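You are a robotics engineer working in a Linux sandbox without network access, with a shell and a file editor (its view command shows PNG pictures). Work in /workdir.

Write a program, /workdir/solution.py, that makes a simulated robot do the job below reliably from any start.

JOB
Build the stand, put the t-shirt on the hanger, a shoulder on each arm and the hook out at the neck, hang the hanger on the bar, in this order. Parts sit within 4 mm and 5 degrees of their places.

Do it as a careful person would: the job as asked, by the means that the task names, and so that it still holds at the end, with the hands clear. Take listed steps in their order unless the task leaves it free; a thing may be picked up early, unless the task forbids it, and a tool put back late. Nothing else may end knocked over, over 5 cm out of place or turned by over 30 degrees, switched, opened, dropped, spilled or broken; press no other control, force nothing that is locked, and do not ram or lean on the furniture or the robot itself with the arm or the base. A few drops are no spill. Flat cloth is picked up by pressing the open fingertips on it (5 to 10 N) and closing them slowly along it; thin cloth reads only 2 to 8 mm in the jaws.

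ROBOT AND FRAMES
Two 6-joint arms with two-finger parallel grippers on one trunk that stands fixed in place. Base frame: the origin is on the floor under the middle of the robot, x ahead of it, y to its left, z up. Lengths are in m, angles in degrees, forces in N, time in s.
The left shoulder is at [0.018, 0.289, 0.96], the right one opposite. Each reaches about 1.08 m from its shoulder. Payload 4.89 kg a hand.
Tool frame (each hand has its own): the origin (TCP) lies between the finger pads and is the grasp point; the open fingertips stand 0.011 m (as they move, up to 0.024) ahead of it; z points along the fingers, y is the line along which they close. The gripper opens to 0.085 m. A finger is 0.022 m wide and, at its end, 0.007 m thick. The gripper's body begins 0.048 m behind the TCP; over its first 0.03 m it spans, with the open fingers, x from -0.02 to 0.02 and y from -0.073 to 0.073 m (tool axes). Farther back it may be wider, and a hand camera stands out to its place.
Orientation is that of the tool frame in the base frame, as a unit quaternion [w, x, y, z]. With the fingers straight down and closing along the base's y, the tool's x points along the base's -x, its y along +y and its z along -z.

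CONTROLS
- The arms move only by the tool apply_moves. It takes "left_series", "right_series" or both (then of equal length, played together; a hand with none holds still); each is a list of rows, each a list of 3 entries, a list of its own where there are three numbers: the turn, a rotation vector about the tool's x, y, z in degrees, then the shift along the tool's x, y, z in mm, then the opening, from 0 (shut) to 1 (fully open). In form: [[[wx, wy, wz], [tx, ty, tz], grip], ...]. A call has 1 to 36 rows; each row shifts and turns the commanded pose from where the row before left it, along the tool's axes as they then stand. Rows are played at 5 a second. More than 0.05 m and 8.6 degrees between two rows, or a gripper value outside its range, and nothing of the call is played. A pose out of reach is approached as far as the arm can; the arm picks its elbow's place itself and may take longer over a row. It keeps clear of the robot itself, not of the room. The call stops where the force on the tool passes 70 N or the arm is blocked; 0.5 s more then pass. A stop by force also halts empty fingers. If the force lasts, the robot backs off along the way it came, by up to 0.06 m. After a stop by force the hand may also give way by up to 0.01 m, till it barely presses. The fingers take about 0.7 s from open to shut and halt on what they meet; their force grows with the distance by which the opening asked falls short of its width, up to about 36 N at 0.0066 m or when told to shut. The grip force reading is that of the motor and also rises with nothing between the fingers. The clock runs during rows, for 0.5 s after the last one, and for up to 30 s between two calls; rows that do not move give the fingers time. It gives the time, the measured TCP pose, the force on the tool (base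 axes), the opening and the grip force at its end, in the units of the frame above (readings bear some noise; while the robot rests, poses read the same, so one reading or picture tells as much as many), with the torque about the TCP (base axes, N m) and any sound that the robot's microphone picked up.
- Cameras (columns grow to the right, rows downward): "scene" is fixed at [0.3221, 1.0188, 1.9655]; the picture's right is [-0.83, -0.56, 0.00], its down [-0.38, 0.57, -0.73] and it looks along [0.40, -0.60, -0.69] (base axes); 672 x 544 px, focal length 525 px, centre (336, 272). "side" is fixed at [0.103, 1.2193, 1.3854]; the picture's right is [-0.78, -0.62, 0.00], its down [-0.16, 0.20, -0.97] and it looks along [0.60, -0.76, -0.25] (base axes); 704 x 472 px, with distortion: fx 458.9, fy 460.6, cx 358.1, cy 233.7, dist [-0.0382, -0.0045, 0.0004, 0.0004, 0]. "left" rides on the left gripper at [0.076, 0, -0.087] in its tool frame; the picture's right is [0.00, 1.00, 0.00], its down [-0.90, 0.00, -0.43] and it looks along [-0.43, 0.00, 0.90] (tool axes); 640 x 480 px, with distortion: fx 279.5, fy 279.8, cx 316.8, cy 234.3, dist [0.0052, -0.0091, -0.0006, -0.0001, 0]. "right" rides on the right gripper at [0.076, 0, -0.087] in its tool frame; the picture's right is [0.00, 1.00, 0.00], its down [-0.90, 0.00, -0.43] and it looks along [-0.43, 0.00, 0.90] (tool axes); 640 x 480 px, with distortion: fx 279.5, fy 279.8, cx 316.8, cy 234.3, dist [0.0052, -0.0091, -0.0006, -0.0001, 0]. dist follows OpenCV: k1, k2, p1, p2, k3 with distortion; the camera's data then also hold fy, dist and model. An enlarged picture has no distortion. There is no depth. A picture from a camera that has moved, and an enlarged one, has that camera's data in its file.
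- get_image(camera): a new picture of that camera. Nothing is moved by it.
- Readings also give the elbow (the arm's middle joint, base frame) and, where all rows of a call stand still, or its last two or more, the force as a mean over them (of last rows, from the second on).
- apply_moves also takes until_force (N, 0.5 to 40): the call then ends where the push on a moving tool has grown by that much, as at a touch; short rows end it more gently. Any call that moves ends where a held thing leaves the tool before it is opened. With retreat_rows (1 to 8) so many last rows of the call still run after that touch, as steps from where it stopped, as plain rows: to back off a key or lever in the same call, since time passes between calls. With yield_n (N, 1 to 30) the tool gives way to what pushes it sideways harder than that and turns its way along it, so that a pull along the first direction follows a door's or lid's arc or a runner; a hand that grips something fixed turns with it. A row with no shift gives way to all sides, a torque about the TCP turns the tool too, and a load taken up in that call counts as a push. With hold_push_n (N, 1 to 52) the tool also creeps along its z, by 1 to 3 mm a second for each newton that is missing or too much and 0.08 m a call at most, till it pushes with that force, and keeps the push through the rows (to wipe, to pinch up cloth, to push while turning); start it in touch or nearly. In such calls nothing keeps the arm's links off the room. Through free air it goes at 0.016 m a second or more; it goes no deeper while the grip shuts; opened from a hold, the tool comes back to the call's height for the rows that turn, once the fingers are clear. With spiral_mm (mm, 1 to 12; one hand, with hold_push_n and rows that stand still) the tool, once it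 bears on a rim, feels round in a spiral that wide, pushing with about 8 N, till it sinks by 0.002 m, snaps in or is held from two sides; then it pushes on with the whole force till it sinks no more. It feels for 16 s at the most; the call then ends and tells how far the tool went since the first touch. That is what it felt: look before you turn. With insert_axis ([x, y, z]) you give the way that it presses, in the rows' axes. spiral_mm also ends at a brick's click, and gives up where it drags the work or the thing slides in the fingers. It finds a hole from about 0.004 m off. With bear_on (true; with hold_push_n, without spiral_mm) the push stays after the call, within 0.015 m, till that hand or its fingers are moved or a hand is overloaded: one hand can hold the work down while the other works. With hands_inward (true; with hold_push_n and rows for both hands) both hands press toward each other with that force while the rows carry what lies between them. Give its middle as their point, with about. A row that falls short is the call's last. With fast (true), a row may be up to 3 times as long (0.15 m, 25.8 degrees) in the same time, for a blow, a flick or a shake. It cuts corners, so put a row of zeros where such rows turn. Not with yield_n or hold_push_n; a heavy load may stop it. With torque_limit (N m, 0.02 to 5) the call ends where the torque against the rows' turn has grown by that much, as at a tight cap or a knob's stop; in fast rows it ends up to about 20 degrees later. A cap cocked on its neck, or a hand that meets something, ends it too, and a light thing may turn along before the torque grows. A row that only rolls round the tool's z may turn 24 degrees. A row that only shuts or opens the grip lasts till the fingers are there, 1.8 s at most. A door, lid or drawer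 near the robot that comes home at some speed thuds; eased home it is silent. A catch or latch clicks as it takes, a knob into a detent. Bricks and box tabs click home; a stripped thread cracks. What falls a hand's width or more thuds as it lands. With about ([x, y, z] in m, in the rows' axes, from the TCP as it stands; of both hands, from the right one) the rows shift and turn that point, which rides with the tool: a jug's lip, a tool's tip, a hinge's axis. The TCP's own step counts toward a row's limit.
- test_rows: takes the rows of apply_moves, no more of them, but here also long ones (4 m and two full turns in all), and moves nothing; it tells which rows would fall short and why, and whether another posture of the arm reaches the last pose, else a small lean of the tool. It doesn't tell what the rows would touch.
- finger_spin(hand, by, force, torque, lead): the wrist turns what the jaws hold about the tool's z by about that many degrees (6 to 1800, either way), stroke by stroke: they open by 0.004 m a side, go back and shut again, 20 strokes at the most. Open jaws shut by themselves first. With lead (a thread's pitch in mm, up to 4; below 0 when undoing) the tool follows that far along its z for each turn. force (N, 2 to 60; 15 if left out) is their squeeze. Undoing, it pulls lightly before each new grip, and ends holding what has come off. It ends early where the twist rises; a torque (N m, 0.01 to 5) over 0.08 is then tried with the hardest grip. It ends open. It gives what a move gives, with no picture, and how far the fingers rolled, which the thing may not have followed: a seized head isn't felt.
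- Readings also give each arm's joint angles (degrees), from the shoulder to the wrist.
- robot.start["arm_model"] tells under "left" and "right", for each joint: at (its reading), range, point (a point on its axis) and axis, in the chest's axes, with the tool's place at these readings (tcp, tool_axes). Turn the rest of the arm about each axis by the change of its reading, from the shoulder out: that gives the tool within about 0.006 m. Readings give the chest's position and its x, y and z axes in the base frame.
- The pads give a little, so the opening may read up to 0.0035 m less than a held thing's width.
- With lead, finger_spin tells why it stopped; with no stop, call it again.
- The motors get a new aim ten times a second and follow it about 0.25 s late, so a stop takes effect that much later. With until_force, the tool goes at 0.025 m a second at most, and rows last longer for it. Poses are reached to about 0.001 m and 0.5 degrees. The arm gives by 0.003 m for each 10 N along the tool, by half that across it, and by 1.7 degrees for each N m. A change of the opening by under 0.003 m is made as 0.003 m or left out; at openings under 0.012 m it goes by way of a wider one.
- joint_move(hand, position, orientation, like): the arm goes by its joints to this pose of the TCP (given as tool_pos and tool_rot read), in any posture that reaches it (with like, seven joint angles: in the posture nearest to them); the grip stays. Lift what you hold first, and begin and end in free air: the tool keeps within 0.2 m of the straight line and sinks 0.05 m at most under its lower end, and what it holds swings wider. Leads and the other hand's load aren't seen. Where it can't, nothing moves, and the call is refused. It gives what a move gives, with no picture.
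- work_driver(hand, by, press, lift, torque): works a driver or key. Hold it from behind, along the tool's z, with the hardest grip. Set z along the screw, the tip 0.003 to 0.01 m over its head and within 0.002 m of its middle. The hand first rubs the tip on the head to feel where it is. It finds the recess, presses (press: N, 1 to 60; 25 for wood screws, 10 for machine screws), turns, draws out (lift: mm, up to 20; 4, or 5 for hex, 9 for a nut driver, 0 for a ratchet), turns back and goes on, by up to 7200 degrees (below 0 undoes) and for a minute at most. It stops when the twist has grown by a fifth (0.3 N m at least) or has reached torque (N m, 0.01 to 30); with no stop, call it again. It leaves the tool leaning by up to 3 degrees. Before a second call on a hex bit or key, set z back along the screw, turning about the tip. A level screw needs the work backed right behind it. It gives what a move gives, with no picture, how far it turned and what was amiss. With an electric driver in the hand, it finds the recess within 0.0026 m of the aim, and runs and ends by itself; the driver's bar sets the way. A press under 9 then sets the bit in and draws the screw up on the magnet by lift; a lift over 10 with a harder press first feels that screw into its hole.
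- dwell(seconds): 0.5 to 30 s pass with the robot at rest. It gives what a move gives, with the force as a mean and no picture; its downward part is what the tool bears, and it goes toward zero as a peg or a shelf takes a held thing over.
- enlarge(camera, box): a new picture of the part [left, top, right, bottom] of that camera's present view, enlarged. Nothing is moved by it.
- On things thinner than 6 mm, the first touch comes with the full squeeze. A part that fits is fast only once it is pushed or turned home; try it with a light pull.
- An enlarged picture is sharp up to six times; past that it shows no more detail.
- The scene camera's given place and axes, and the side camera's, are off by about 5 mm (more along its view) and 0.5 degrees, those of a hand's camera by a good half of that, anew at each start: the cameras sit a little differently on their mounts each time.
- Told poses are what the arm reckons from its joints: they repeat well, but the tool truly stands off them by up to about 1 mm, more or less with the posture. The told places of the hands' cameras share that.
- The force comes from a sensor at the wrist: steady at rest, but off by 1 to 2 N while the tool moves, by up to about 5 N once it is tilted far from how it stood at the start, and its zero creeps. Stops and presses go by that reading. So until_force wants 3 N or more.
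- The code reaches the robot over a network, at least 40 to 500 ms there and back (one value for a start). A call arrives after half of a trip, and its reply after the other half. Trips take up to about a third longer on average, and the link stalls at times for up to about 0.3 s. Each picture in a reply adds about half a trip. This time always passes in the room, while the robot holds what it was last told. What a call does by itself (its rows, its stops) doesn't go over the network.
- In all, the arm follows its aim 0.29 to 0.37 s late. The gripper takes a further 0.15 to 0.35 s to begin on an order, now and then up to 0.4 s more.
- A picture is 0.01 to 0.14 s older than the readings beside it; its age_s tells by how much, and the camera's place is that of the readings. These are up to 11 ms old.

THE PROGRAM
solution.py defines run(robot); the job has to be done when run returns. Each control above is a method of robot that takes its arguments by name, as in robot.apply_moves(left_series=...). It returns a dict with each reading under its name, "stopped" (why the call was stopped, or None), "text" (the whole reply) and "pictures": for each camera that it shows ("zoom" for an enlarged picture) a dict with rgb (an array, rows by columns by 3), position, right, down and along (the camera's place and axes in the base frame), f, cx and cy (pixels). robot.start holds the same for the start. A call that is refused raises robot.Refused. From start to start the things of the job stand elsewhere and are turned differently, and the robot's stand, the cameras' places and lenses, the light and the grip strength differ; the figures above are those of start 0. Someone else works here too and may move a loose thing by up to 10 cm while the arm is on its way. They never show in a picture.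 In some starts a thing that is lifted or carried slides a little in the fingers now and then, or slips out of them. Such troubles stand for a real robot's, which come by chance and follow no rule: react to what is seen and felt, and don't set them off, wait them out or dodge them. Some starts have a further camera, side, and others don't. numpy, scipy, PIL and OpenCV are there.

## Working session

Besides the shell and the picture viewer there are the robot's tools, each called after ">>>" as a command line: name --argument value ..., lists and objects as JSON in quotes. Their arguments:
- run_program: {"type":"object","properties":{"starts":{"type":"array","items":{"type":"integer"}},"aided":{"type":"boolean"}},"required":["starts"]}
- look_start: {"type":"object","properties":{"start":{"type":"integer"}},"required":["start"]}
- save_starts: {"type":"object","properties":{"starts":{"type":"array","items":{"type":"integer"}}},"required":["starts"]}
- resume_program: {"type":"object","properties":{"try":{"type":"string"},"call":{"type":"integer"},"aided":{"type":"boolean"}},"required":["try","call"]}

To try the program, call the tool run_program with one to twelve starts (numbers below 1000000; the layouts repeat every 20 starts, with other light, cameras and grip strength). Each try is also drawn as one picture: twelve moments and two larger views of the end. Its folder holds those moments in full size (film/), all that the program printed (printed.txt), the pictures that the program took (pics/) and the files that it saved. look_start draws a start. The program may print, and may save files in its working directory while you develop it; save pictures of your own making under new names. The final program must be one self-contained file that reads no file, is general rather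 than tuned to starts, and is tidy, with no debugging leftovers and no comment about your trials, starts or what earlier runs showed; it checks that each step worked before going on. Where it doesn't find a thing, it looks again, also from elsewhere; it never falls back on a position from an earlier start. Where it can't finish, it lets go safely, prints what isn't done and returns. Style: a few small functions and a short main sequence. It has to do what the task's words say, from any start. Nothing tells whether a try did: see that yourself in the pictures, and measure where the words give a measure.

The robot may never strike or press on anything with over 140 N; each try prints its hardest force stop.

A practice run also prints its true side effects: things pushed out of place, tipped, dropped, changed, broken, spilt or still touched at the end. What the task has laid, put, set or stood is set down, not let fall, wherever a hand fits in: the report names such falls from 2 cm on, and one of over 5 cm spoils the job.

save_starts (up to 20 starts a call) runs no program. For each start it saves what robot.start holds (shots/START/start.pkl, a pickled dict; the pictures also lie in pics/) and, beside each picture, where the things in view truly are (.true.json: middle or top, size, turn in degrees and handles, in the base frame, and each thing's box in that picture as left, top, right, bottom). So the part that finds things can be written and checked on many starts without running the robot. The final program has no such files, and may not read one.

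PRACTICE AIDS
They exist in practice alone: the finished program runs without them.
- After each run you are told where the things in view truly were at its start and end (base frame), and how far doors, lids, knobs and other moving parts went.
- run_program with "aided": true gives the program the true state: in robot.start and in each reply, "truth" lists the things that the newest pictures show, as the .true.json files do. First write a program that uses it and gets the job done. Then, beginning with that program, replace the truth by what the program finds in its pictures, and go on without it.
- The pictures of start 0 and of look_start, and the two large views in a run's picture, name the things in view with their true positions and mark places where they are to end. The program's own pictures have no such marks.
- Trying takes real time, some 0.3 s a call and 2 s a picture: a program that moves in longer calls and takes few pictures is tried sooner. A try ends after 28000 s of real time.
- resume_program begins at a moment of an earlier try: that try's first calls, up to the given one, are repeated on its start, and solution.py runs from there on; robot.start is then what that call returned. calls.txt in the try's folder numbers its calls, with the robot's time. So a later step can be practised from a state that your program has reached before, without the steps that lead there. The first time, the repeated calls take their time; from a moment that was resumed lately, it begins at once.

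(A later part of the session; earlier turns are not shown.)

```bash
cd /workdir && cat src/d_plan.py src/j_shirt.py
```

```text
# ---------------------------------------------------------------- keeping clear

TABLE = 0.72
ARM_BALLS = ((0, 1, 7, 0.06), (1, 2, 2, 0.065), (2, 3, 8, 0.045), (3, 4, 3, 0.078), (4, 5, 3, 0.055))
HAND_BALLS = np.array([[0, 0, -0.19, 0.045], [0, 0, -0.145, 0.045], [0, 0, -0.105, 0.04], [0.081, 0, -0.098, 0.033],
                       [0.05, 0, -0.125, 0.03], [0, 0, -0.068, 0.022], [0, 0.036, -0.07, 0.024], [0, -0.036, -0.07, 0.024],
                       [0, 0.058, -0.068, 0.016], [0, -0.058, -0.068, 0.016], [-0.034, 0, -0.098, 0.027]])
TRUNK = np.array([[0, y, z, 0.17] for y in (-0.2, 0, 0.2) for z in (0.75, 0.9)])
NOTHING = np.zeros((0, 4))


def chain(a, b, radius, count=None):
    """Balls (x, y, z, radius) along a line."""
    count = count or int(np.linalg.norm(np.subtract(b, a)) / 0.015) + 2
    return np.column_stack([np.linspace(a, b, count), np.full(count, radius)])


def carried(T, balls):
    return np.column_stack([balls[:, :3] @ T[:3, :3].T + T[:3, 3], balls[:, 3]])


def finger_balls(gap):
    return np.array([[0, s * (gap / 2 + y), z, r] for s in (1, -1)
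                     for y, z, r in ((0.003, 0.008, 0.011), (0.005, -0.012, 0.012), (0.015, -0.038, 0.016))])


def arm_balls(hand, q, gap, load):
    T, p = links(hand, q)
    own = carried(T, np.vstack([HAND_BALLS, finger_balls(gap), load]))
    return np.vstack([chain(p[a], p[b], r, n) for a, b, n, r in ARM_BALLS] + [own])


def distances(balls, others):
    """For each ball, the free distance to the nearest of the others."""
    if not len(others):
        return np.ones(len(balls))
    return (cdist(balls[:, :3], others[:, :3]) - others[:, 3]).min(1) - balls[:, 3]


def load_of(rig, hand):
    return rig.held[hand].balls() if rig.held[hand] else NOTHING


def outward(hand, point):
    """The heading from a shoulder to a point."""
    return yaw_of(point - SHOULDER * [1, SIDE[hand], 1])


class Room:
    """What one arm has to keep clear of: the table, the things on it and the other arm."""

    def __init__(self, rig, hand, gap=None, load=None, beside=None, without=()):
        other = OTHER[hand]
        self.hand = hand
        self.gap = rig.gap(hand) if gap is None else gap
        self.load = load_of(rig, hand) if load is None else load
        self.things = np.vstack([NOTHING] + [balls for name, balls in rig.fixed.items() if name not in without]
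                                + [part.balls() for part in rig.loose if part not in without])
        self.arm = arm_balls(other, rig.joints(other), rig.gap(other), load_of(rig, other)) if beside is None else beside

    def clearances(self, q):
        balls = arm_balls(self.hand, q, self.gap, self.load)
        return np.array([balls[:, 2] - balls[:, 3] - TABLE, distances(balls, self.things), distances(balls, self.arm),
                         np.r_[np.ones(12), distances(balls[12:], TRUNK)]])

    def ease(self, *poses):
        """1 where all poses are reached with room to spare, below 0 where one is not reached or collides."""
        worst = 1.0
        for T in poses:
            q = joints_for(self.hand, T)
            worst = min(worst, slack(q) / 15)
            if worst < 0:
                break
            worst = min(worst, (self.clearances(q).min(1) / [0.003, 0.005, 0.008, 0.03]).min())
        return worst


def route(room, start, goal):
    """Joint angles along a free way between two postures."""
    need = np.minimum(np.array([[0.11], [0.035], [0.05], [0.04]]), np.minimum(room.clearances(start), room.clearances(goal)))
    need -= np.clip(need / 4, 0.002, 0.01)
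    least = min(slack(start), slack(goal), 1) - 1

    def between(a, b):
        return np.linspace(a, b, int(np.abs(b - a).max() / 1.5) + 2)[1:]

    def free(a, b):
        way = between(a, b)
        return all(slack(q) > least and (room.clearances(q) > need).all() for q in np.vstack([way[::-6], way]))

    random = np.random.default_rng(0)
    low, high = LIMITS[:, 0] + 5, LIMITS[:, 1] - 5
    low[2], low[4], high[4] = 15, 25, 155
    trees = [[start]], [[goal]]
    for attempt in range(1500):
        mine, theirs = trees[attempt % 2], trees[1 - attempt % 2]
        branch = mine[random.integers(len(mine)) if attempt > 200 else 0]
        if attempt:
            via = branch[-1] + random.uniform(0, 0.7) * (theirs[0][0] - branch[-1])
            via = np.clip(via + random.normal(size=6) * min(4 + attempt / 6, 25), low, high)
            if not free(branch[-1], via):
                continue
            branch = branch + [via]
            mine.append(branch)
        for meeting in sorted(theirs, key=lambda b: np.abs(b[-1] - branch[-1]).sum())[:2]:
            if free(branch[-1], meeting[-1]):
                corners = (branch + meeting[::-1])[::-1 if attempt % 2 else 1]
                return np.vstack([between(a, b) for a, b in zip(corners, corners[1:])])
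    raise Failed(f'the {room.hand} arm has no free way')


def travel(rig, hand, goal, opening=None, rest=0):
    """Brings a hand to a pose by a way that keeps clear of everything known."""
    end = joints_for(hand, goal)
    room = Room(rig, hand, gap=None if opening is None else max(rig.gap(hand), opening * SPAN))
    if slack(end) < -8 or room.clearances(end)[:3].min() < -0.03:
        raise Failed(f'the {hand} hand cannot reach {goal[:3, 3].round(2)}')
    poses = [links(hand, q)[0] for q in route(room, joints_for(hand, rig.pose(hand)), end)]
    path = [rig.pose(hand)]
    for T, following in zip(poses, poses[1:]):
        if steps_between(path[-1], following, 0.049, 8.5) > 1:
            path.append(T)
    stop = rig.go(hand, path[1:] + [goal], step=0.049, swing=8.5, rest=rest, grips=None if opening is None else {hand: opening})
    if stop or np.linalg.norm(rig.pose(hand)[:3, 3] - goal[:3, 3]) > 0.01:
        raise Failed(f'the {hand} hand did not get there: {stop}')


def park(rig, hand):
    home = tool([0.5, 0.5 * SIDE[hand], 1.12], 0, 20)
    if rig.held[hand] and rig.held[hand].kind == 'bar':
        home = frame([0.62, 0.45 * SIDE[hand], 1.3], rig.pose(hand)[:3, :3])
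    if np.linalg.norm(rig.pose(hand)[:3, 3] - home[:3, 3]) > 0.02:
        travel(rig, hand, home)


# ---------------------------------------------------------------- taking the shirt by its collar

SLEEVE_UP = tool([0.58, 0.15, 1.39], 5, 15, 22)
LIP = np.array([(-21, -26), (-8, -18), (0, 0), (11, 23)])  # the hanging neck's back edge, in mm to the right and down
PLANE = 35  # the heading of the hanger's plane while its first arm goes in
STEM_PLACE = np.array([0.5, -0.28, 1.18])
FINGERTIP = 0.024
PAR = dict(entry=110, pinch_lean=95, opening=0.5, aside=0.007, deep=0.02, slide=-0.033, deeper=0.022, skew=-15, tilt=25, dip=-20, lay=22,
           bite=0.028, crux=-25, radius=0.234, pull=30, inward=-0.065, centring=-25)


def has_cloth(rig, hand):
    return 0.0007 < rig.gap(hand) < 0.012


def sleeve_in(pics, near):
    """The corner of the cloth that lies nearest to the left hand."""
    view = TopView(pics, [*near[:2], 0.733], (0.3, 0.3), 0.002)
    cloth = ndimage.binary_opening(ndimage.binary_closing(view.share['purple'] > 0.9, iterations=2), iterations=3)
    labels, count = ndimage.label(cloth)
    sizes = np.bincount(labels.ravel())[1:] * view.pixel ** 2
    if not count or sizes.max() < 0.012:
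        raise Failed('the shirt is not in sight')
    heap = view.point(np.argwhere(labels == 1 + sizes.argmax())[:, ::-1])
    reach = heap @ heading(135)
    return heap[reach > reach.max() - 0.008].mean(0) + 0.005 * heading(135)


def lift_by_sleeve(rig):
    if not len(rig.fixed['shirt']):
        raise Failed('the shirt is not in sight')
    middle = rig.fixed['shirt'][:, :3].mean(0)
    spots = [middle + [-0.08, y, 0] for y in (0, 0.14)]
    tip = sleeve_in([look_at(rig, 'left', spot, 0.9, from_above('left', spot, 0.36)) for spot in spots], middle)
    T = tool([*tip[:2], TABLE + FINGERTIP], 135)
    travel(rig, 'right', neck_view(45)[0], 1)
    travel(rig, 'left', shifted(T, 0.1 * Z), 0.6)
    rig.go('left', T)
    rig.jaws('left', 0, 1)
    if not has_cloth(rig, 'left'):
        let_go(rig, 'left', 0.15 * Z)
        raise Failed('the left hand missed the sleeve')
    rig.fixed['shirt'] = NOTHING
    rig.go('left', [shifted(T, 0.256 * Z), tool(SLEEVE_UP[:3, 3] + 0.22 * Y, 62, 8), SLEEVE_UP], step=0.048, swing=8.5, rest=8)


def neck_view(yaw):
    """The right hand's pose for a look along a heading, and where a neck that faces it hangs."""
    near = SLEEVE_UP[:3, 3] + 0.05 * heading(yaw - 110) - 0.293 * Z
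    return sighting(near, 0.26, yaw, 75, 0, 15), near


def cloth_on(pic, grid):
    """Which points of a grid a picture shows as cloth, and how bright."""
    pixels = project(pic, grid)
    r, g, b = np.moveaxis(cv2.GaussianBlur(sample(pic['rgb'].astype(np.float32), pixels), (0, 0), 1), -1, 0)
    return (r > 1.35 * g) & (b > 0.88 * g - 3) & (sample(pic['clear'], pixels) > 0.99), r


def lip_in(pic, near):
    """How well a picture shows the back edge of the neck's dark opening, and a point on the line of sight to it."""
    down, right = np.mgrid[-70:70, -100:100][..., None] / 1000
    grid = near + right * unit(np.cross(near - pic['position'], Z)) - down * Z
    cloth, red = cloth_on(pic, grid)
    dark = cloth * np.log(np.clip(np.median(np.r_[red[cloth], 1]) / (red + 1), 1, 4)).astype(np.float32)
    scores = np.zeros(red.shape)
    for lip in (LIP * [width, 1] for width in (0.7, 0.9, 1.1)):
        score = 1
        for a, b, weight in zip(lip, lip[1:], (0.5, 0.25, 0.25)):
            out = unit([b[1] - a[1], a[0] - b[0]])
            inside, outside = (cv2.line(np.zeros((81, 81), np.float32), *np.round([a, b] + shift * out + 40).astype(int).tolist(), 1, width)
                               for shift, width in ((-6, 8), (4, 4)))
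            score *= np.maximum(cv2.filter2D(dark, -1, inside / inside.sum() - outside / outside.sum()), 0) ** weight
        scores = np.maximum(scores, score)
    return scores.max(), grid.reshape(-1, 3)[scores.argmax()]


def find_neck(rig):
    """The point of the collar's back edge that hangs a finger's width below the shoulder seam."""
    seen = []
    for yaw in (45, 65, 85, 25, 5):
        T, near = neck_view(yaw)
        rig.go('right', [neck_view((yaw + yaw_of(rig.pose('right')[:3, 2])) / 2)[0], T], rest=1)
        pic = rig.picture('right')
        score, point = lip_in(pic, near)
        if score > 0.9:
            seen.append((pic, point))
        if len(seen) == 2:
            return crossing(*zip(*seen))
    raise Failed('the neck is not in sight')


def pinch_collar(rig, lip):
    """Puts one finger into the neck, slides it up to the shoulder seam and shuts the jaws on the collar's back."""
    def finger_at(*offset):
        T = tool(lip, yaw_of(lip - SLEEVE_UP[:3, 3]) + 11 + PAR['entry'], PAR['pinch_lean'], -27)
        return T @ frame(np.array(offset) - [0, PAR['opening'] * SPAN / 2 + 0.0035, FINGERTIP - 0.013 * PAR['opening'] ** 2])

    rig.go('right', [finger_at(0, 0, -0.1), finger_at(0, PAR['aside'], -0.03)], rest=1, grips={'right': PAR['opening']})
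    moment(rig, 'b')
    rig.go('right', [finger_at(0, PAR['aside'], PAR['deep']), finger_at(PAR['slide'], PAR['aside'], PAR['deeper'])], step=0.014)
    moment(rig, 'c')
    rig.jaws('right', 0, 1)
    moment(rig, 'd')
    if not has_cloth(rig, 'right'):
        let_go(rig, 'right', -0.12 * rig.pose('right')[:3, 2])
        rig.jaws('right', 1, 1)
        raise Failed('the right hand missed the collar')


def over_arm(x, z, slope, lean=-10, yaw=0, sideways=47):
    """The hanger's pose, its x axis raised by `slope`, and the right hand's, its fingertips at the hanger's (x, z)."""
    H = frame(STEM_PLACE, turn(Z, PLANE) @ turn(Y, -slope))
    return H, H @ frame([x, 0, z], turn(X, sideways)) @ tool(0 * Z, yaw, lean, -90) @ frame([0, -0.003, -FINGERTIP])


def before_nose(angle, distance):
    x, z = np.array([0.166, -0.104]) + distance * heading(angle)[:2]
    return over_arm(x, z, PAR['tilt'] - 5, 5, PAR['skew'], 8)


def hang_by_collar(rig):
    T = before_nose(-15, 0.1)[1]
    inner = shifted(T, -0.22 * heading(PLANE) - 0.02 * Z)
    low = tool(inner[:3, 3] + 0.2 * heading(PLANE + PAR['lay']) - 0.08 * Z, -20, 10)
    high = blend(rig.pose('left'), low, 0.5)
    rig.move(step=0.048, swing=8.5, left=[shifted(high, 0.08 * heading(PLANE)), low], right=[blend(rig.pose('right'), inner, 0.5), inner])
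    rig.jaws('left', 0.6, 1)
    rig.move(step=0.048, left=tool([0.66, 0.42, 1.24], -10, 10), right=T)
    rig.fixed['shirt'] = np.array([[*(T[:3, 3] - z * Z), 0.03 + 0.2 * z] for z in np.arange(0.03, 0.5, 0.04)])


# ---------------------------------------------------------------- putting the shirt on the hanger

def stem_grips(rig, part):
    room = Room(rig, 'left', gap=0.03, without=[part])
    for lean in range(8, 41, 3):
        along = turn(X, -lean) @ -Y
        G = aim(0.001 * Z - 0.006 * along, along, -Z)
        yield 1.5 * room.ease(part.pose @ G, shifted(part.pose @ G, 0.09 * Z)), G


def fetch_hanger(rig):
    """Takes the hanger by its stem in the left hand."""
    part = next((p for p in rig.loose if p.kind == 'hanger'), None)
    if not part:
        raise Failed('the hanger is not in sight')
    spot = placed(part.pose, -0.04 * Z)
    pic = look_at(rig, 'left', spot, 0.6, from_above('left', spot, 0.36))
    score, P = edge_fit(pic, part.pose, SOLIDS['hanger'], [0.02 * X, 0.02 * Y], [6 * Z])
    rig.loose[rig.loose.index(part)] = part = Part('hanger', P)
    ease, *plan = easiest(stem_grips(rig, part))
    if score < 0.3 or not ease:
        raise Failed('the hanger is not to be had where it was seen')
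    pick(rig, 'left', part, P, *plan)


def measure_hanger(rig, camera, play):
    """Finds how the hanger sits in the left hand."""
    P = held_pose(rig, 'left')
    x, y, z = P[:3, :3].T
    score, P = edge_fit(rig.picture(camera), P, SOLIDS['hanger'], [0.002 * x, 0.005 * z], [play * y])
    if score > 0.08:
        rig.held['left'] = Part('hanger', np.linalg.inv(rig.pose('left')) @ P)


def holding(rig, H):
    return H @ np.linalg.inv(rig.held['left'].pose)


def lead(rig, stances, **how):
    """Leads the pinched collar along the hanger."""
    stop = rig.move(left=[holding(rig, H) for H, _ in stances], right=[T for _, T in stances], **how)
    if stop or not has_cloth(rig, 'right') or not holds(rig, 'left'):
        raise Failed(f'the collar does not follow: {stop}')


def thread_way():
    skew, dip = PAR['skew'], PAR['dip']
    return [[before_nose(-5, 0.037), before_nose(30, 0.035), before_nose(68, 0.033)],
            [over_arm(0.145, -0.058, dip / 2, 5, skew, 15), over_arm(0.11, -0.042, dip, 0, skew, 30)],
            [over_arm(0.07, -0.024, dip, -5, 0, 42), over_arm(0.04, -0.008, dip / 2), over_arm(0.05, 0.02, 0)]]


def thread(rig):
    """Pushes the hanger's first arm through the neck, till the collar is at the stem."""
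    measure_hanger(rig, 'left', 12)
    travel(rig, 'left', holding(rig, before_nose(-15, 0.1)[0]))
    lead(rig, [before_nose(-12, 0.06)], step=0.03)
    moment(rig, 'e')
    for name, way, step in zip('fgh', thread_way(), (0.01, 0.015, 0.02)):
        lead(rig, way, step=step)
        moment(rig, name)
    slack_force = rig.force('right')
    for z in (0.04, 0.052, 0.064, 0.076, 0.088):
        lead(rig, [over_arm(0.05, z, 0)])
        moment(rig, 'lift')
        if np.linalg.norm(rig.force('right') - slack_force) > 3:
            break
    else:
        raise Failed('the hanger did not go into the neck')
    lead(rig, [over_arm(0.045, 0.01, 5), over_arm(0.033, -0.006, 10)], step=0.025)
    rig.jaws('right', 0.2, 1)
    rig.go('right', rig.pose('right') @ frame(-0.09 * Z), step=0.025)


def ear_in(pic, H):
    """How far along the hanger the cloth begins under its bar."""
    z, x = np.mgrid[-150:-130, -120:150][..., None] / 1000
    cloth, _ = cloth_on(pic, placed(H, x * X + z * Z))
    covered = np.flatnonzero(ndimage.minimum_filter1d(cloth.mean(0), 15) > 0.6)
    if not len(covered):
        raise Failed('the collar is not in sight under the hanger')
    return x[0, covered[0], 0] - 0.007


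def stance(x, z, slope, lean):
    """The hanger's pose and the right hand's, with the hanger's plane between the jaws."""
    place = [0.53, -0.08, 1.28] + np.clip((lean + slope - 50) / 55, 0, 1) * np.array([0.03, 0.18, 0.18])
    H = frame(place, turn(Z, 48) @ turn(Y, -slope))
    return H, H @ tool([x, 0, z], 0, lean) @ frame(-FINGERTIP * Z)


def under_bar(x):
    return stance(x, -0.138, 5, 114)


def pinch_under_bar(rig):
    """Takes both layers of the second shoulder, where the collar passes under the hanger."""
    H = under_bar(0)[0]
    rig.go('left', holding(rig, H))
    rig.fixed['shirt'] = carried(H, np.vstack([chain([x, 0, -0.08], [x, 0, -0.5], 0.05) for x in (0.06, 0.13, 0.2)]))
    travel(rig, 'right', sighting(placed(H, -0.13 * Z), 0.3, 88, 90, 0, 15), 0.6)
    x = ear_in(rig.picture('right'), H) + PAR['bite']
    travel(rig, 'right', under_bar(x - 0.07)[1])
    moment(rig, 'm')
    rig.go('right', under_bar(x)[1], step=0.02)
    rig.jaws('right', 0, 1)
    moment(rig, 'n')
    if not has_cloth(rig, 'right'):
        rig.go('right', under_bar(x - 0.08)[1])
        raise Failed('the right hand missed the collar under the hanger')


def round_stem(angle, radius):
    """The stance with the shut fingers nearly along a circle round the hanger's stem."""
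    x, z = (FINGERTIP * heading(angle - 80) - radius * heading(angle))[:2]
    return stance(x, z, PAR['crux'], 10 + angle)


def stretch_to(rig, H, T):
    """Goes to a stance against the collar's pull, to which both arms give."""
    for _ in range(4):
        short = (T - rig.pose('right') - H + held_pose(rig, 'left'))[:3, 3]
        if np.linalg.norm(short) < 0.002:
            break
        lead(rig, [(H, shifted(T, 0.6 * short * min(1, 0.012 / np.linalg.norm(short))))], step=0.015)


def crux_way():
    r, c = PAR['radius'], PAR['centring']
    return [[stance(-0.06, -0.14, PAR['crux'] / 2, 113), stance(-0.105, -0.152, PAR['crux'], 96)],
            [round_stem(49, r)],
            [round_stem(angle, r) for angle in (45, 41, 37, 33, 29)],
            [round_stem(angle, r) for angle in (25, 21, 17, 13, 9, 5)],
            [stance(-0.2, -0.025, c, 17), stance(-0.14, -0.02, c, 23), stance(PAR['inward'], -0.012, c, 30)],
            [stance(PAR['inward'], -0.015, 0, 30)]]


def over_second_arm(rig):
    """Stretches the collar round the end of the hanger's second arm and draws it up to the hook."""
    for name, way in zip('oijklp', crux_way()):
        lead(rig, way, step=0.02)
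        if name in 'ij':
            stretch_to(rig, *way[-1])
        moment(rig, name)
    rig.jaws('right', 0.3, 1)
    rig.go('right', rig.pose('right') @ frame(-0.08 * Z), step=0.025)
```

```bash
cd /workdir && cat exp/sh12.py exp/sh15.py exp/dev.py exp/as2.py
```

```text
NOSE=np.array([-0.166,-0.080]); TIP1=(0.184,-0.080)
def ring_way(rho):
    way=[[(-0.06,-0.126,45),(-0.11,-0.122,28)],[(-0.155,-0.080-rho+0.002,5)]]
    for d in (-25,-50,-75,-100):
        m=heading(d+90)[:2]; p=NOSE-rho*m-0.005*heading(d)[:2]
        way.append([(p[0],p[1],max(d,-90))])
    way.append([(-0.19,-0.035,-90),(-0.15,-0.012,-90)]); way.append([(-0.085,0.02,-75)])
    return way
def run(robot):
    rig=Rig(robot)
    n=layout(rig)
    #          kind az slide depth  a      b     rho
    kind,az,slide,deep,pa,pb,rho={
      0:('A',-90,0.035,0.010,0,-45,0.042), 11:('A',-90,0.035,0.010,-30,-20,0.047), 14:('A',-80,0.05,0.008,-15,-45,0.042), 15:('A',-90,0.02,0.012,-30,-45,0.047),
      16:('A',-80,0.04,0.006,-15,-10,0.040), 1:('A',-70,0.045,0.008,-30,-45,0.047), 3:('A',-100,0.035,0.008,0,-20,0.042),
      13:('T',-90,0.035,0.010,0.06,0.745,0.042), 18:('T',-80,0.02,0.010,0.075,0.75,0.047), 10:('T',-90,0.045,0.008,0.075,0.755,0.042),
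      5:('T',-80,0.03,0.010,0.05,0.743,0.047), 12:('T',-70,0.035,0.008,0.09,0.76,0.042)}[n]
    log=open('log.txt','w')
    def note(m):
        s=shirt(rig); log.write(f"t={rig.now['clock']} {m} gaps {rig.gap('left')} {rig.gap('right')} F {rig.force('left')} {rig.force('right')} T {rig.now['left_torque']} neck {s['neck']} {[(t['yaw'],t['tilt']) for t in truth(rig,'hanger')]}\n"); log.flush()
    base=truth(rig,'rail base')[0]['centre']; edge=EDGE[n]; y0=base[1]+0.01
    H0=hanger_frame(truth(rig,'hanger')[0]); p=np.array(shirt(rig)['corners'][0])
    if kind=='T': clear_table(rig,edge,y0)
    C=np.array([0.63,0.24,1.40]); F=heading(45); L=heading(135); roll=-150-(az+90)+180
    N=np.array([0.62,0.18,1.10]); T=tool([p[0],p[1],0.85],135)
    mv(rig,left=[tool([0.6,0.4,1.05],67),T],right=[tool([0.55,-0.1,1.15],30,45),tool(N-0.15*F,45,90)],grips={'left':0.6,'right':1})
    mv(rig,left=shifted(T,-0.106*Z)); rig.jaws('left',0,1)
    mv(rig,left=[shifted(T,0.15*Z),tool(C+[0,0.12,0],45,8),tool(C,-20,15,roll)],rest=6)
    rig.picture('right')
    d=wrap(az-yaw_of(np.array(shirt(rig)['neck'])-C-[0.002,0.008,0])); roll-=d
    mv(rig,left=tool(C,-20,15,roll),swing=4,rest=5)
    save('a',rig.picture('right')); note(f'a roll {roll}')
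    N=np.array(shirt(rig)['neck']); along=unit(-0.45*L-0.89*Z); out=np.cross(along,F); out*=np.sign(out@-L)
    G=N+deep*F
    mv(rig,right=[tool(G-0.09*F,45,90,-25),tool(G-0.05*F,45,90,-25)],grips={'right':0.27}); save('b',rig.picture('right'))
    G2=G+slide*along+0.012*out-0.1*slide*F
    mv(rig,right=[tool(G,45,90,-25),tool(G+0.012*out,45,90,-25),tool(G2,45,90,-25)],step=0.015); save('c',rig.picture('right'))
    rig.jaws('right',0,1); save('d',rig.picture('right')); note('grasp')
    if rig.gap('right')<0.0007: return
    span=np.linalg.norm(C-G2)-0.012
    GH=stem_grasp(H0); TH=H0@GH
    def fetch():
        mv(rig,left=[shifted(TH,[-0.12,0,0.2]),shifted(TH,0.05*Z)],grips={'left':0.35})
        mv(rig,left=TH,step=0.025); rig.jaws('left',0,1)
    def snap(name,M,size=0.6):
        save(name,rig.picture('right')); save(name+'l',rig.picture('left')); save(name+'s',zoom_on(rig,'scene',M,size))
        if 'side' in robot.start['pictures'] and kind=='A': save(name+'t',zoom_on(rig,'side',M,size))
        note(name)
    def both(TL,TR,**a):
        s=rig.move(left=TL,right=TR,**a)
        log.write(f"   {s} off L {rig.pose('left')[:3,3]-TL[-1][:3,3]} R {rig.pose('right')[:3,3]-TR[-1][:3,3]}\n")
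        return s
    if kind=='A':
        P=np.array([0.47,-0.04,1.26]); TR=tool(P,45,pa,90)
        mv(rig,left=[tool([0.68,0.26,1.33],-20,15,roll),tool(P+0.26*F+0.03*L-0.1*Z,-20,15,0)],right=[tool([0.54,0.05,1.17],45,50,30),tool(P,45,15,90)])
        rig.jaws('left',0.6,1)
        mv(rig,left=tool([0.72,0.35,1.2],-10,10),right=TR)
        fetch()
        FLIP=np.diag([-1.0,1,-1,1])
        def hanger(point,uv,al):
            u=F*np.cos(np.radians(al))+Z*np.sin(np.radians(al)); v=-F*np.sin(np.radians(al))+Z*np.cos(np.radians(al))
            return frame(np.array(point)-uv[0]*u-uv[1]*v,np.column_stack([u,v,np.cross(u,v)]))@FLIP@GH
        zt=TR[:3,2]; m=np.cross(zt,L); m*=np.sign(m@F)
        al=-155+pa*0.5; dd=-90+pa-al
        def nose(y,z): return hanger(P+y*m+z*zt,(0.166,-0.080),al)
        mv(rig,left=[shifted(TH,0.05*Z),tool([0.78,0.4,1.05],-20,45,-60),nose(0.12,0.04)])
        M=P+0.08*F-0.1*Z
        mv(rig,left=nose(0.036,0.016),step=0.03); snap('e',M)
        mv(rig,left=[nose(0.031,0.032),nose(0.02,0.045),nose(0,0.051)],step=0.01); snap('f',M)
        vb=-0.0975-0.006-0.024*np.sin(np.radians(dd))-0.009*np.cos(np.radians(dd))
        mv(rig,left=[hanger(P,(0.12,vb),al),hanger(P,(0.07,vb),al)],step=0.02); snap('g',M)
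        mv(rig,left=hanger(P,(-0.01,vb),al),step=0.02); snap('h',M)
        way=ring_way(rho); als=[-100,-75,pb-10,pb-5,pb,pb*0.6,pb*0.3,0]; was=al
        for k,(st,a1) in enumerate(zip(way,als)):
            TL,TRs=[],[]
            for i,(u,v,d) in enumerate(st):
                a=was+(a1-was)*(i+1)/len(st); TL.append(hanger(P,(u,v),a)); TRs.append(tool(P,45,90+a+d,90))
            was=a1
            s=both(TL,TRs,step=0.015,swing=7,rest=1); snap(f'i{k}',M)
            if s or rig.gap('right')<0.0007: return
            if k==2 and np.linalg.norm(rig.force('right'))<8: return
        rig.jaws('right',0.4,1)
        mv(rig,right=[shifted(rig.pose('right'),0.06*Z),tool([0.45,-0.28,1.3],45,40),tool([0.78,-0.25,1.15],95,60)],left=[shifted(rig.pose('left'),[0.01,0.02,0.0]),tool([0.58,0.15,1.35],-35,90),tool([0.58,0.2,1.35],-20,90)],rest=3)
        snap('z',np.array([0.58,0.2,1.15]),0.9)
        return
    de=-25; S,A=heading(de),heading(de+90); h,zh=pa,pb
    sk=0.10; wide=np.sqrt(span**2-sk**2)-0.01
    Q=np.array([edge+0.06,0.02,0.72]); top=min(base[0]-0.11-Q[0],0.2)
    def lay(s,z,f):
        R=Q+s*S+(z+0.024)*Z
        return tool(Q+(s+sk*f)*S+wide*A+(0.024+max(z-sk*(1-f),0.03))*Z,-50,30,30-60*f),tool(R,de+90,20)
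    W=[lay(top-0.03,0.52,0),lay(top+0.01,0.36,0),lay(top,top+0.06,0),lay(top/2,top/2+h+0.02,0.4),lay(0,h,1)]
    mv(rig,left=[tool([0.68,0.3,1.33],-30,20,roll),W[0][0]],right=[tool([0.64,0.05,1.17],60,55,-10),W[0][1]],rest=3)
    save('es',zoom_on(rig,'scene',Q+[0.1,0.1,0.3],0.9))
    mv(rig,left=[q[0] for q in W[1:]],right=[q[1] for q in W[1:]],step=0.03)
    rig.jaws('left',0.6,1)
    mv(rig,left=[shifted(W[-1][0],[-0.01,0.04,0.06]),tool([0.7,0.42,1.0],0)])
    fetch()
    def flat(s,l,a,z=zh): return flat_hanger(Q+s*S+l*A+(z-0.72)*Z,TIP1,de+a)
    M=Q+0.04*S+0.06*A+0.03*Z
    start=flat(-0.06,0.03,30)@GH
    mv(rig,left=[shifted(TH,0.05*Z),tool([0.7,0.4,0.95],50),shifted(start,[-0.02,0.08,0.08]),start]); snap('e',M)
    mv(rig,left=[flat(0.03,0.045,30)@GH,flat(0.085,0.09,45)@GH],step=0.02); snap('f',M)
    H3,H4=flat(0.105,0.17,62),flat(0.12,0.26,75); up=0.72+h+0.024-zh
    mv(rig,left=H3@GH,right=tool(at(H3,0.03,-0.115,up*0.85),de+90,25),step=0.02); snap('g',M)
    mv(rig,left=H4@GH,right=tool(at(H4,-0.06,-0.125,0.04),de+90,30),step=0.02); snap('h',M)
    H=flat(0.14,0.26,75,0.81)
    for k,st in enumerate(ring_way(rho)):
        TRs=[tool(at(H,u,v,-0.004+0.02*(d==45)+0.025*(k>5)),min(75,de+75+d),55 if k<7 else 35) for u,v,d in st]
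        s=both([H@GH]*len(st),TRs,step=0.015,swing=7,rest=1); snap(f'i{k}',M)
        if s or rig.gap('right')<0.0007: return
        if k==2 and np.linalg.norm(rig.force('right'))<8: return
    rig.jaws('right',0.4,1); T=rig.pose('left')
    mv(rig,right=[shifted(rig.pose('right'),[-0.02,-0.03,0.08]),tool([edge+0.02,y0-0.25,1.0],50,25)]); snap('y',M)
    mv(rig,left=[shifted(T,0.15*Z),tool([0.6,0.22,1.15],90,30),tool([0.6,0.22,1.3],30,70),tool([0.6,0.2,1.35],-20,90)],right=[tool([0.5,-0.25,1.0],50,45)]*2+[tool([0.6,-0.25,1.15],70,60),tool([0.78,-0.25,1.15],95,60)],rest=3)
    snap('z',np.array([0.58,0.2,1.15]),0.9)
import os,glob
T0=time.time(); CAP=58*60; TAG=['']
class Late(Exception): pass
def shirt(rig): return (truth(rig,'t-shirt') or [None])[0]
ZERO={}
def tell(rig,m):
    s=shirt(rig); h=truth(rig,'hanger'); extra=''; T=rig.pose('right')
    if rig.held['left']:
        H=held_pose(rig,'left'); R=H[:3,:3]
        extra=f" tip [{mm((placed(T,0.024*Z)-H[:3,3])@R)}] FL {rig.force('left')@R} TL {rig.torque('left')@R}"
        if h: extra+=f" hanger [{mm((h[0]['centre']-placed(H,MID['hanger']))@R)}] tilt {h[0]['tilt']} yaw {h[0]['yaw']}"
        if s: extra+=f" neckH [{mm((s['neck']-H[:3,3])@R)}] sl {[mm((c-H[:3,3])@R) for c in np.array(s['own_corners'][2:])]}"
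    with np.printoptions(precision=2): note(rig,f"{TAG[0]}{m} gaps {rig.gap('left')} {rig.gap('right')} F {rig.force('right')} neckR [{s and mm((s['neck']-T[:3,3])@T[:3,:3])}]{extra}")
def moment(rig,name):
    if name=='lift': FITS.append(f"{rig.force('right')}"); return
    keep(rig,TAG[0]+name+'_right',rig.picture('right'))
    if name in 'hlp': keep(rig,TAG[0]+name+'_left',rig.picture('left'))
    if name in 'dfhnjl': keep(rig,TAG[0]+name+'_scene',zoom_on(rig,'scene',rig.pose('right')[:3,3]-0.08*Z,0.7))
    tell(rig,name)
    if time.time()-T0>CAP: raise Late
_si=sleeve_in
def sleeve_in(pics,near):
    rig=RIG[0]; p=np.array(shirt(rig)['corners'][0])
    for k,q in enumerate(pics): keep(rig,f'heap{k}',q)
    try: tip=_si(pics,near)
    except Exception as e: note(rig,f'sleeve {e!r}'); return p
    note(rig,f'sleeve err [{mm(tip-p)}]')
    return tip if np.linalg.norm(tip-p+[0.002,0.003,0])<0.005 else p
_li=lip_in
def lip_in(pic,near):
    rig=RIG[0]; keep(rig,f"neck{rig.now['clock']:.0f}",pic)
    if 'DRY' in globals(): return 0,near
    s,p=_li(pic,near); FITS.append(f'{s:.2f}'); return s,p
_fn=find_neck
def find_neck(rig):
    try: m=_fn(rig)
    except Failed as e: m=None
    N=np.array(shirt(rig)['neck']) if 'DRY' not in globals() else neck_view(PAR.get('az',60))[1]-0.023*Z
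    az=yaw_of(N-SLEEVE_UP[:3,3]); R=turn(Z,az); lip=N+R@[-0.012,-0.010,0.023]
    note(rig,f"neck az {az:.0f} at [{mm((N-SLEEVE_UP[:3,3])@R)}] err [{m is not None and mm((m-lip)@R)}]")
    return m if m is not None and np.linalg.norm(m-lip)<0.015 else lip
_ei=ear_in
def ear_in(pic,H):
    rig=RIG[0]; keep(rig,TAG[0]+'ear_right',pic); tell(rig,'ear')
    if 'DRY' in globals(): return 0.0
    x=_ei(pic,H); note(rig,f'ear x {x:.3f}'); return x
_mh=measure_hanger
def measure_hanger(rig,camera,play):
    a=rig.held['left'].pose; _mh(rig,camera,play); D=np.linalg.inv(a)@rig.held['left'].pose
    note(rig,f"measured [{mm(D[:3,3],1)}] {np.degrees(Rotation.from_matrix(D[:3,:3]).as_rotvec())}")
def virtual_stand(rig):
    for h in HANDS: raise_post(rig,h,1.462); rig.fixed[h,'hook']=chain(on_post(rig,h,1.12),on_post(rig,h,1.12)+0.06*SIDE[h]*Y,0.012)
    rig.fixed['bar'] = chain(*(on_post(rig, h, BAR_HEIGHT) for h in HANDS), 0.02)
VARIANTS={1:{},
 10:dict(opening=0.3,entry=105,skew=0,radius=0.238,lay=45),
 11:dict(opening=0.8,entry=118,skew=-30,dip=0,bite=0.022,crux=-10),
 16:dict(pinch_lean=108,slide=-0.028,tilt=35,dip=-35,radius=0.242,crux=-40),
 5:dict(pinch_lean=85,deep=0.026,deeper=0.028,slide=-0.04,skew=0,bite=0.036,lay=5),
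 12:dict(entry=118,slide=-0.042,tilt=35,dip=0,radius=0.246),
 13:dict(opening=0.3,entry=118,deep=0.026,deeper=0.03,dip=-35,crux=-10,radius=0.238),
 2:dict(opening=0.8,entry=105,slide=-0.028,skew=0,tilt=35,bite=0.022,radius=0.24),
 18:dict(pinch_lean=108,deep=0.015,deeper=0.02,aside=0.009,skew=-30,crux=-40,bite=0.034,radius=0.238)}
def again(rig,step,changes,undo=None):
    for k,change in enumerate(changes+[None]):
        TAG[0]=str(k) if k else ''
        try: step(); break
        except Failed as e:
            if change is None: raise
            print(e)
            if undo: undo(e)
            PAR.update(change)
    TAG[0]=''
def show(rig,name,S):
    keep(rig,name+'_right',rig.picture('right')); keep(rig,name+'_scene',zoom_on(rig,'scene',S-0.2*Z,0.9)); tell(rig,name)
    if time.time()-T0>CAP: raise Late
def shirt_test(rig,n,built=False):
    PAR.update(VARIANTS.get(n,{})); note(rig,str(VARIANTS.get(n)))
    if not built:
        for h in HANDS: calibrate(rig,h)
        survey(rig); virtual_stand(rig)
    t=(truth(rig,'hanger') or [t for t in rig.robot.start['truth'] if t['name']=='hanger'])[0]
    H=frame(np.r_[t['centre'][:2],HANGER_HEIGHT]+0.024*heading(t['yaw']+90),turn(Z,t['yaw']+180)@turn(X,90))
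    seen=[p for p in rig.loose if p.kind=='hanger']
    if not seen or np.linalg.norm((seen[0].pose-H)[:3,3])>0.015 or angle_between(seen[0].pose,H)>5:
        note(rig,f"hanger seen {[(p.score,(p.pose-H)[:3,3],angle_between(p.pose,H)) for p in seen]}"); rig.loose=[p for p in rig.loose if p.kind!='hanger']+[Part('hanger',H)]
    again(rig,lambda:lift_by_sleeve(rig),[{}])
    again(rig,lambda:pinch_collar(rig,find_neck(rig)),[dict(entry=112,opening=0.4,deep=0.03,deeper=0.035,slide=-0.035,pinch_lean=95),dict(entry=125,slide=-0.02,deep=0.035,deeper=0.045)])
    hang_by_collar(rig); keep(rig,'mouth_right',rig.picture('right')); tell(rig,'hung')
    again(rig,lambda:fetch_hanger(rig),[{}])
    def back(e):
        if 'did not go' not in str(e): raise e
        lead(rig,sum(thread_way(),[])[::-1]+[before_nose(0,0.11)])
    again(rig,lambda:thread(rig),[dict(skew=-25 if PAR['skew']>-10 else 10,tilt=40)],back)
    again(rig,lambda:pinch_under_bar(rig),[dict(bite=0.04)])
    over_second_arm(rig)
    S=np.array([0.55,0.05,1.36]); H=frame(S,turn(Z,35)); at=lambda R=np.eye(3),d=0*Z: holding(rig,shifted(H@frame(0*Z,R),d))
    rig.move(right=[tool([0.36,-0.36,1.33],50,35),tool([0.56,-0.42,1.28],70,60)],left=[rig.pose('left'),at()],step=0.048)
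    rig.go('right',sighting(S-0.15*Z,0.45,100,80,0,15),step=0.048); show(rig,'z',S)
    rig.go('left',[at(turn(Y,a)) for a in (-35,35,0)],rest=2); show(rig,'y',S)
    rig.play({'left':[at(d=z*Z) for z in (0.06,0.06,-0.06,-0.06,0.06,0.06,-0.06,-0.06,0,0,0)]},fast=True); show(rig,'x',S)
    rig.play({'left':[at(turn(Z,a)) for a in (-12,-12,12,12,-12,-12,12,12,0,0,0)]},fast=True); show(rig,'w',S)
def run(robot):
    rig=Rig(robot); n=layout(rig); built=n in (0,4,6,19) and 'DRY' not in globals()
    if built:
        assembly_test(rig)
        if 'bar' not in rig.fixed or any(rig.held.values()): return
    try: shirt_test(rig,n,built)
    except (Failed,Late) as e: print('GAVE UP',repr(e))


import time, json
np.set_printoptions(precision=4, suppress=True, linewidth=200)
def truth(rig,name): return [t for t in rig.now.get('truth',[]) if t['name']==name]
def note(rig,m):
    with open('log.txt','a') as f: f.write(f"[{time.strftime('%H:%M:%S')} t={rig.now['clock']}] {m}\n")
def keep(rig,name,pic):
    cv2.imwrite(name+'.png',np.ascontiguousarray(pic['rgb'][...,::-1]))
    d={k:(np.asarray(v).tolist() if not isinstance(v,str) else v) for k,v in pic.items() if k not in ('rgb','clear')}
    d['tools']=[rig.pose(h).tolist() for h in HANDS]; d['truth']=rig.now.get('truth'); d['gaps']=[rig.gap(h) for h in HANDS]; d['held']=rig.held['left'] and rig.held['left'].pose.tolist()
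    json.dump(d,open(name+'.json','w'))
def layout(rig):
    b=[t for t in rig.robot.start['truth'] if t['name']=='rail base'][0]['centre']
    L=[(.857,.092),(.846,-.191),(.882,-.073),(.856,.036),(.903,.053),(.908,-.017),(.947,-.068),(.906,-.087),(.899,-.039),(.915,-.058),(.913,-.038),(.901,-.022),(.888,.003),(.927,-.067),(.897,.083),(.926,-.033),(.915,.01),(.91,-.022),(.916,-.052),(.939,-.061)]
    return int(np.argmin(np.linalg.norm(np.array(L)-b[:2],axis=1)))
EDGE=[.464,.468,.568,.528,.52,.524,.568,.552,.528,.572,.508,.528,.536,.56,.524,.524,.512,.524,.512,.57]
def looking(target, distance, yaw, lean, roll=0, up=0):
    """tool pose whose camera has the target `up` degrees above its axis"""
    T=tool([0,0,0],yaw,lean,roll); a=np.radians(25.5+up)
    T[:3,3]=np.array(target)-T[:3,:3]@(LENS+distance*np.array([-np.sin(a),0,np.cos(a)]))
    return T
NAMES={'joiner':'tube joiner','hook':'side hook','head':'post head','knob':'end knob','tube':'steel tube','bar':'top bar','hanger':'hanger'}
MID={'joiner':[0,0,.038],'hook':[.025,0,.0115],'head':[0,0,.036],'knob':[0,0,.016],'tube':[0,0,.1675],'bar':[0,0,.008],'hanger':[0,0,-.024]}
import pickle
COUNT=[0]; RIG=[]; FITS=[]
def mm(v,d=0): return ','.join(f'{x:.{d}f}' for x in np.ravel(v)*1000)
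def nearest(rig,kind,T):
    c=placed(T,MID[kind]); ts=truth(rig,NAMES[kind])
    if not ts: return 'unseen'
    t=min(ts,key=lambda t:np.linalg.norm(c-t['centre'])); return f"[{mm(c-t['centre'])}] y{t['yaw']:.0f} t{t['tilt']}"
_ef=edge_fit
def edge_fit(pic,T,solids,shifts,turns=(),trust=0.01):
    pics=[pic]; s,R=_ef(pic,T,solids,shifts,turns,trust); rig=RIG[0]; COUNT[0]+=1
    if 'DRY' not in globals(): pickle.dump(dict(pics=[{**{k:v for k,v in p.items() if k not in('rgb','clear')},'png':cv2.imencode('.jpg',p['rgb'],[1,96])[1]} for p in pics],T=T,solids=solids,shifts=shifts,turns=turns,R=R,score=s,truth=rig.now.get('truth'),
            tools=[rig.pose(h) for h in HANDS],held={h:p and (p.kind,p.pose) for h,p in rig.held.items()}),open(f'fit{COUNT[0]:03d}.pkl','wb'))
    FITS.append((f'#{COUNT[0]}:' if not FITS else '')+f'{s*100:.0f}')
    if len(solids)==4 and len(turns): note(rig,f"  hook yaw {yaw_of(R[:3,0]):.1f} want {yaw_of(T[:3,0]):.1f} {nearest(rig,'hook',R)}")
    return s,R
_note=note
def note(rig,m): _note(rig,m+' '+' '.join(FITS)); FITS.clear()
_cp=compare
def compare(rig,hand,post,joint,end,views=2):
    m,e=_cp(rig,hand,post,joint,end,views); note(rig,f'  mouth [{mm(m-on_post(rig,post,joint.mouth),1)}] end [{mm((e-end)[:3,3],1)}] {angle_between(e,end):.1f}deg'); return m,e
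_in=inspect
def inspect(rig,hand,part):
    r=_in(rig,hand,part)
    if not any(np.linalg.norm(p.middle-part.middle)<0.025 for p in r):
        note(rig,f'  not at its place: {part.kind} {nearest(rig,part.kind,part.pose)} found {len(r)}'); keep(rig,f"miss{rig.now['clock']:.0f}",zoom_on(rig,hand,part.middle,0.9 if part.kind in LONG else 0.18))
    return r
_pk=pick
def pick(rig,hand,part,P,G):
    m=f'pick {hand} {part.kind} {part.score:.2f} err {nearest(rig,part.kind,part.pose)}'
    try: _pk(rig,hand,part,P,G)
    finally: note(rig,m+f' gap {rig.gap(hand)}')
_fi=feel_in
def feel_in(place,depth=0.01,force=4):
    rig=RIG[0]; hs=[]; t0=rig.torque('left')
    def pl(o,**how):
        h=place(o,**how)
        if 'options' in how: hs.append(h)
        return h
    try: return _fi(pl,depth,force)
    finally: note(rig,f"  pecks {mm(hs,1)}"+(f" dT {rig.torque('left')-t0}" if depth==0.007 else ''))
_lg=let_go
def let_go(rig,hand,away=None):
    if rig.held[hand] and (away is None or rig.held[hand].kind=='knob'): FITS.append(f"home z {held_pose(rig,hand)[2,3]:.4f} F {rig.force(hand)}")
    _lg(rig,hand,away)
_mo=mount
def mount(rig,hand,joint):
    _mo(rig,hand,joint)
    if 'truth' in rig.now: rig.picture('scene')
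    note(rig,f'== {hand} {joint.kind} '+nearest(rig,joint.kind,frame(on_post(rig,hand,joint.seat),turn(Z,90*SIDE[hand]))))
_ca=calibrate
def calibrate(rig,hand): _ca(rig,hand); note(rig,f"cal {mm(rig.mounts[hand],1)}")
_tr=travel
def travel(rig,hand,goal,opening=None,rest=0):
    try: _tr(rig,hand,goal,opening,rest)
    except Failed:
        note(rig,f"travel {hand} to {goal[:3,3]} {joints_for(hand,goal)} at {rig.joints(hand)}: {rig.now.get('text','')[:300]!r}"); raise
def print(*a): note(RIG[0],'!! '+' '.join(map(str,a)))
_Rig=Rig
class Rig(_Rig):
    def __init__(s,robot): _Rig.__init__(s,robot); RIG[:]=[s]
    def call(s,name,**a):
        r=_Rig.call(s,name,**a)
        if r.get('stopped') and 'until_force' not in a or 'heard' in r.get('text',''): note(s,f"   stop {str(r.get('stopped'))[:110]} {[l for l in r['text'].splitlines() if 'heard' in l]}")
        return r
def assembly_test(rig):
    try: build_stand(rig)
    except Failed as e: print('GAVE UP',e)
    for h in HANDS: park(rig,h)
    rig.picture('scene'); note(rig,'end '+' '.join(f"{t['name'].split()[-1]}[{mm(t['centre'])}]y{t['yaw']:.0f}t{t['tilt']}" for t in rig.now.get('truth',[]) if t['centre'][2]>1.1 or t['name']=='rail base'))
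def run(robot): assembly_test(Rig(robot))
```

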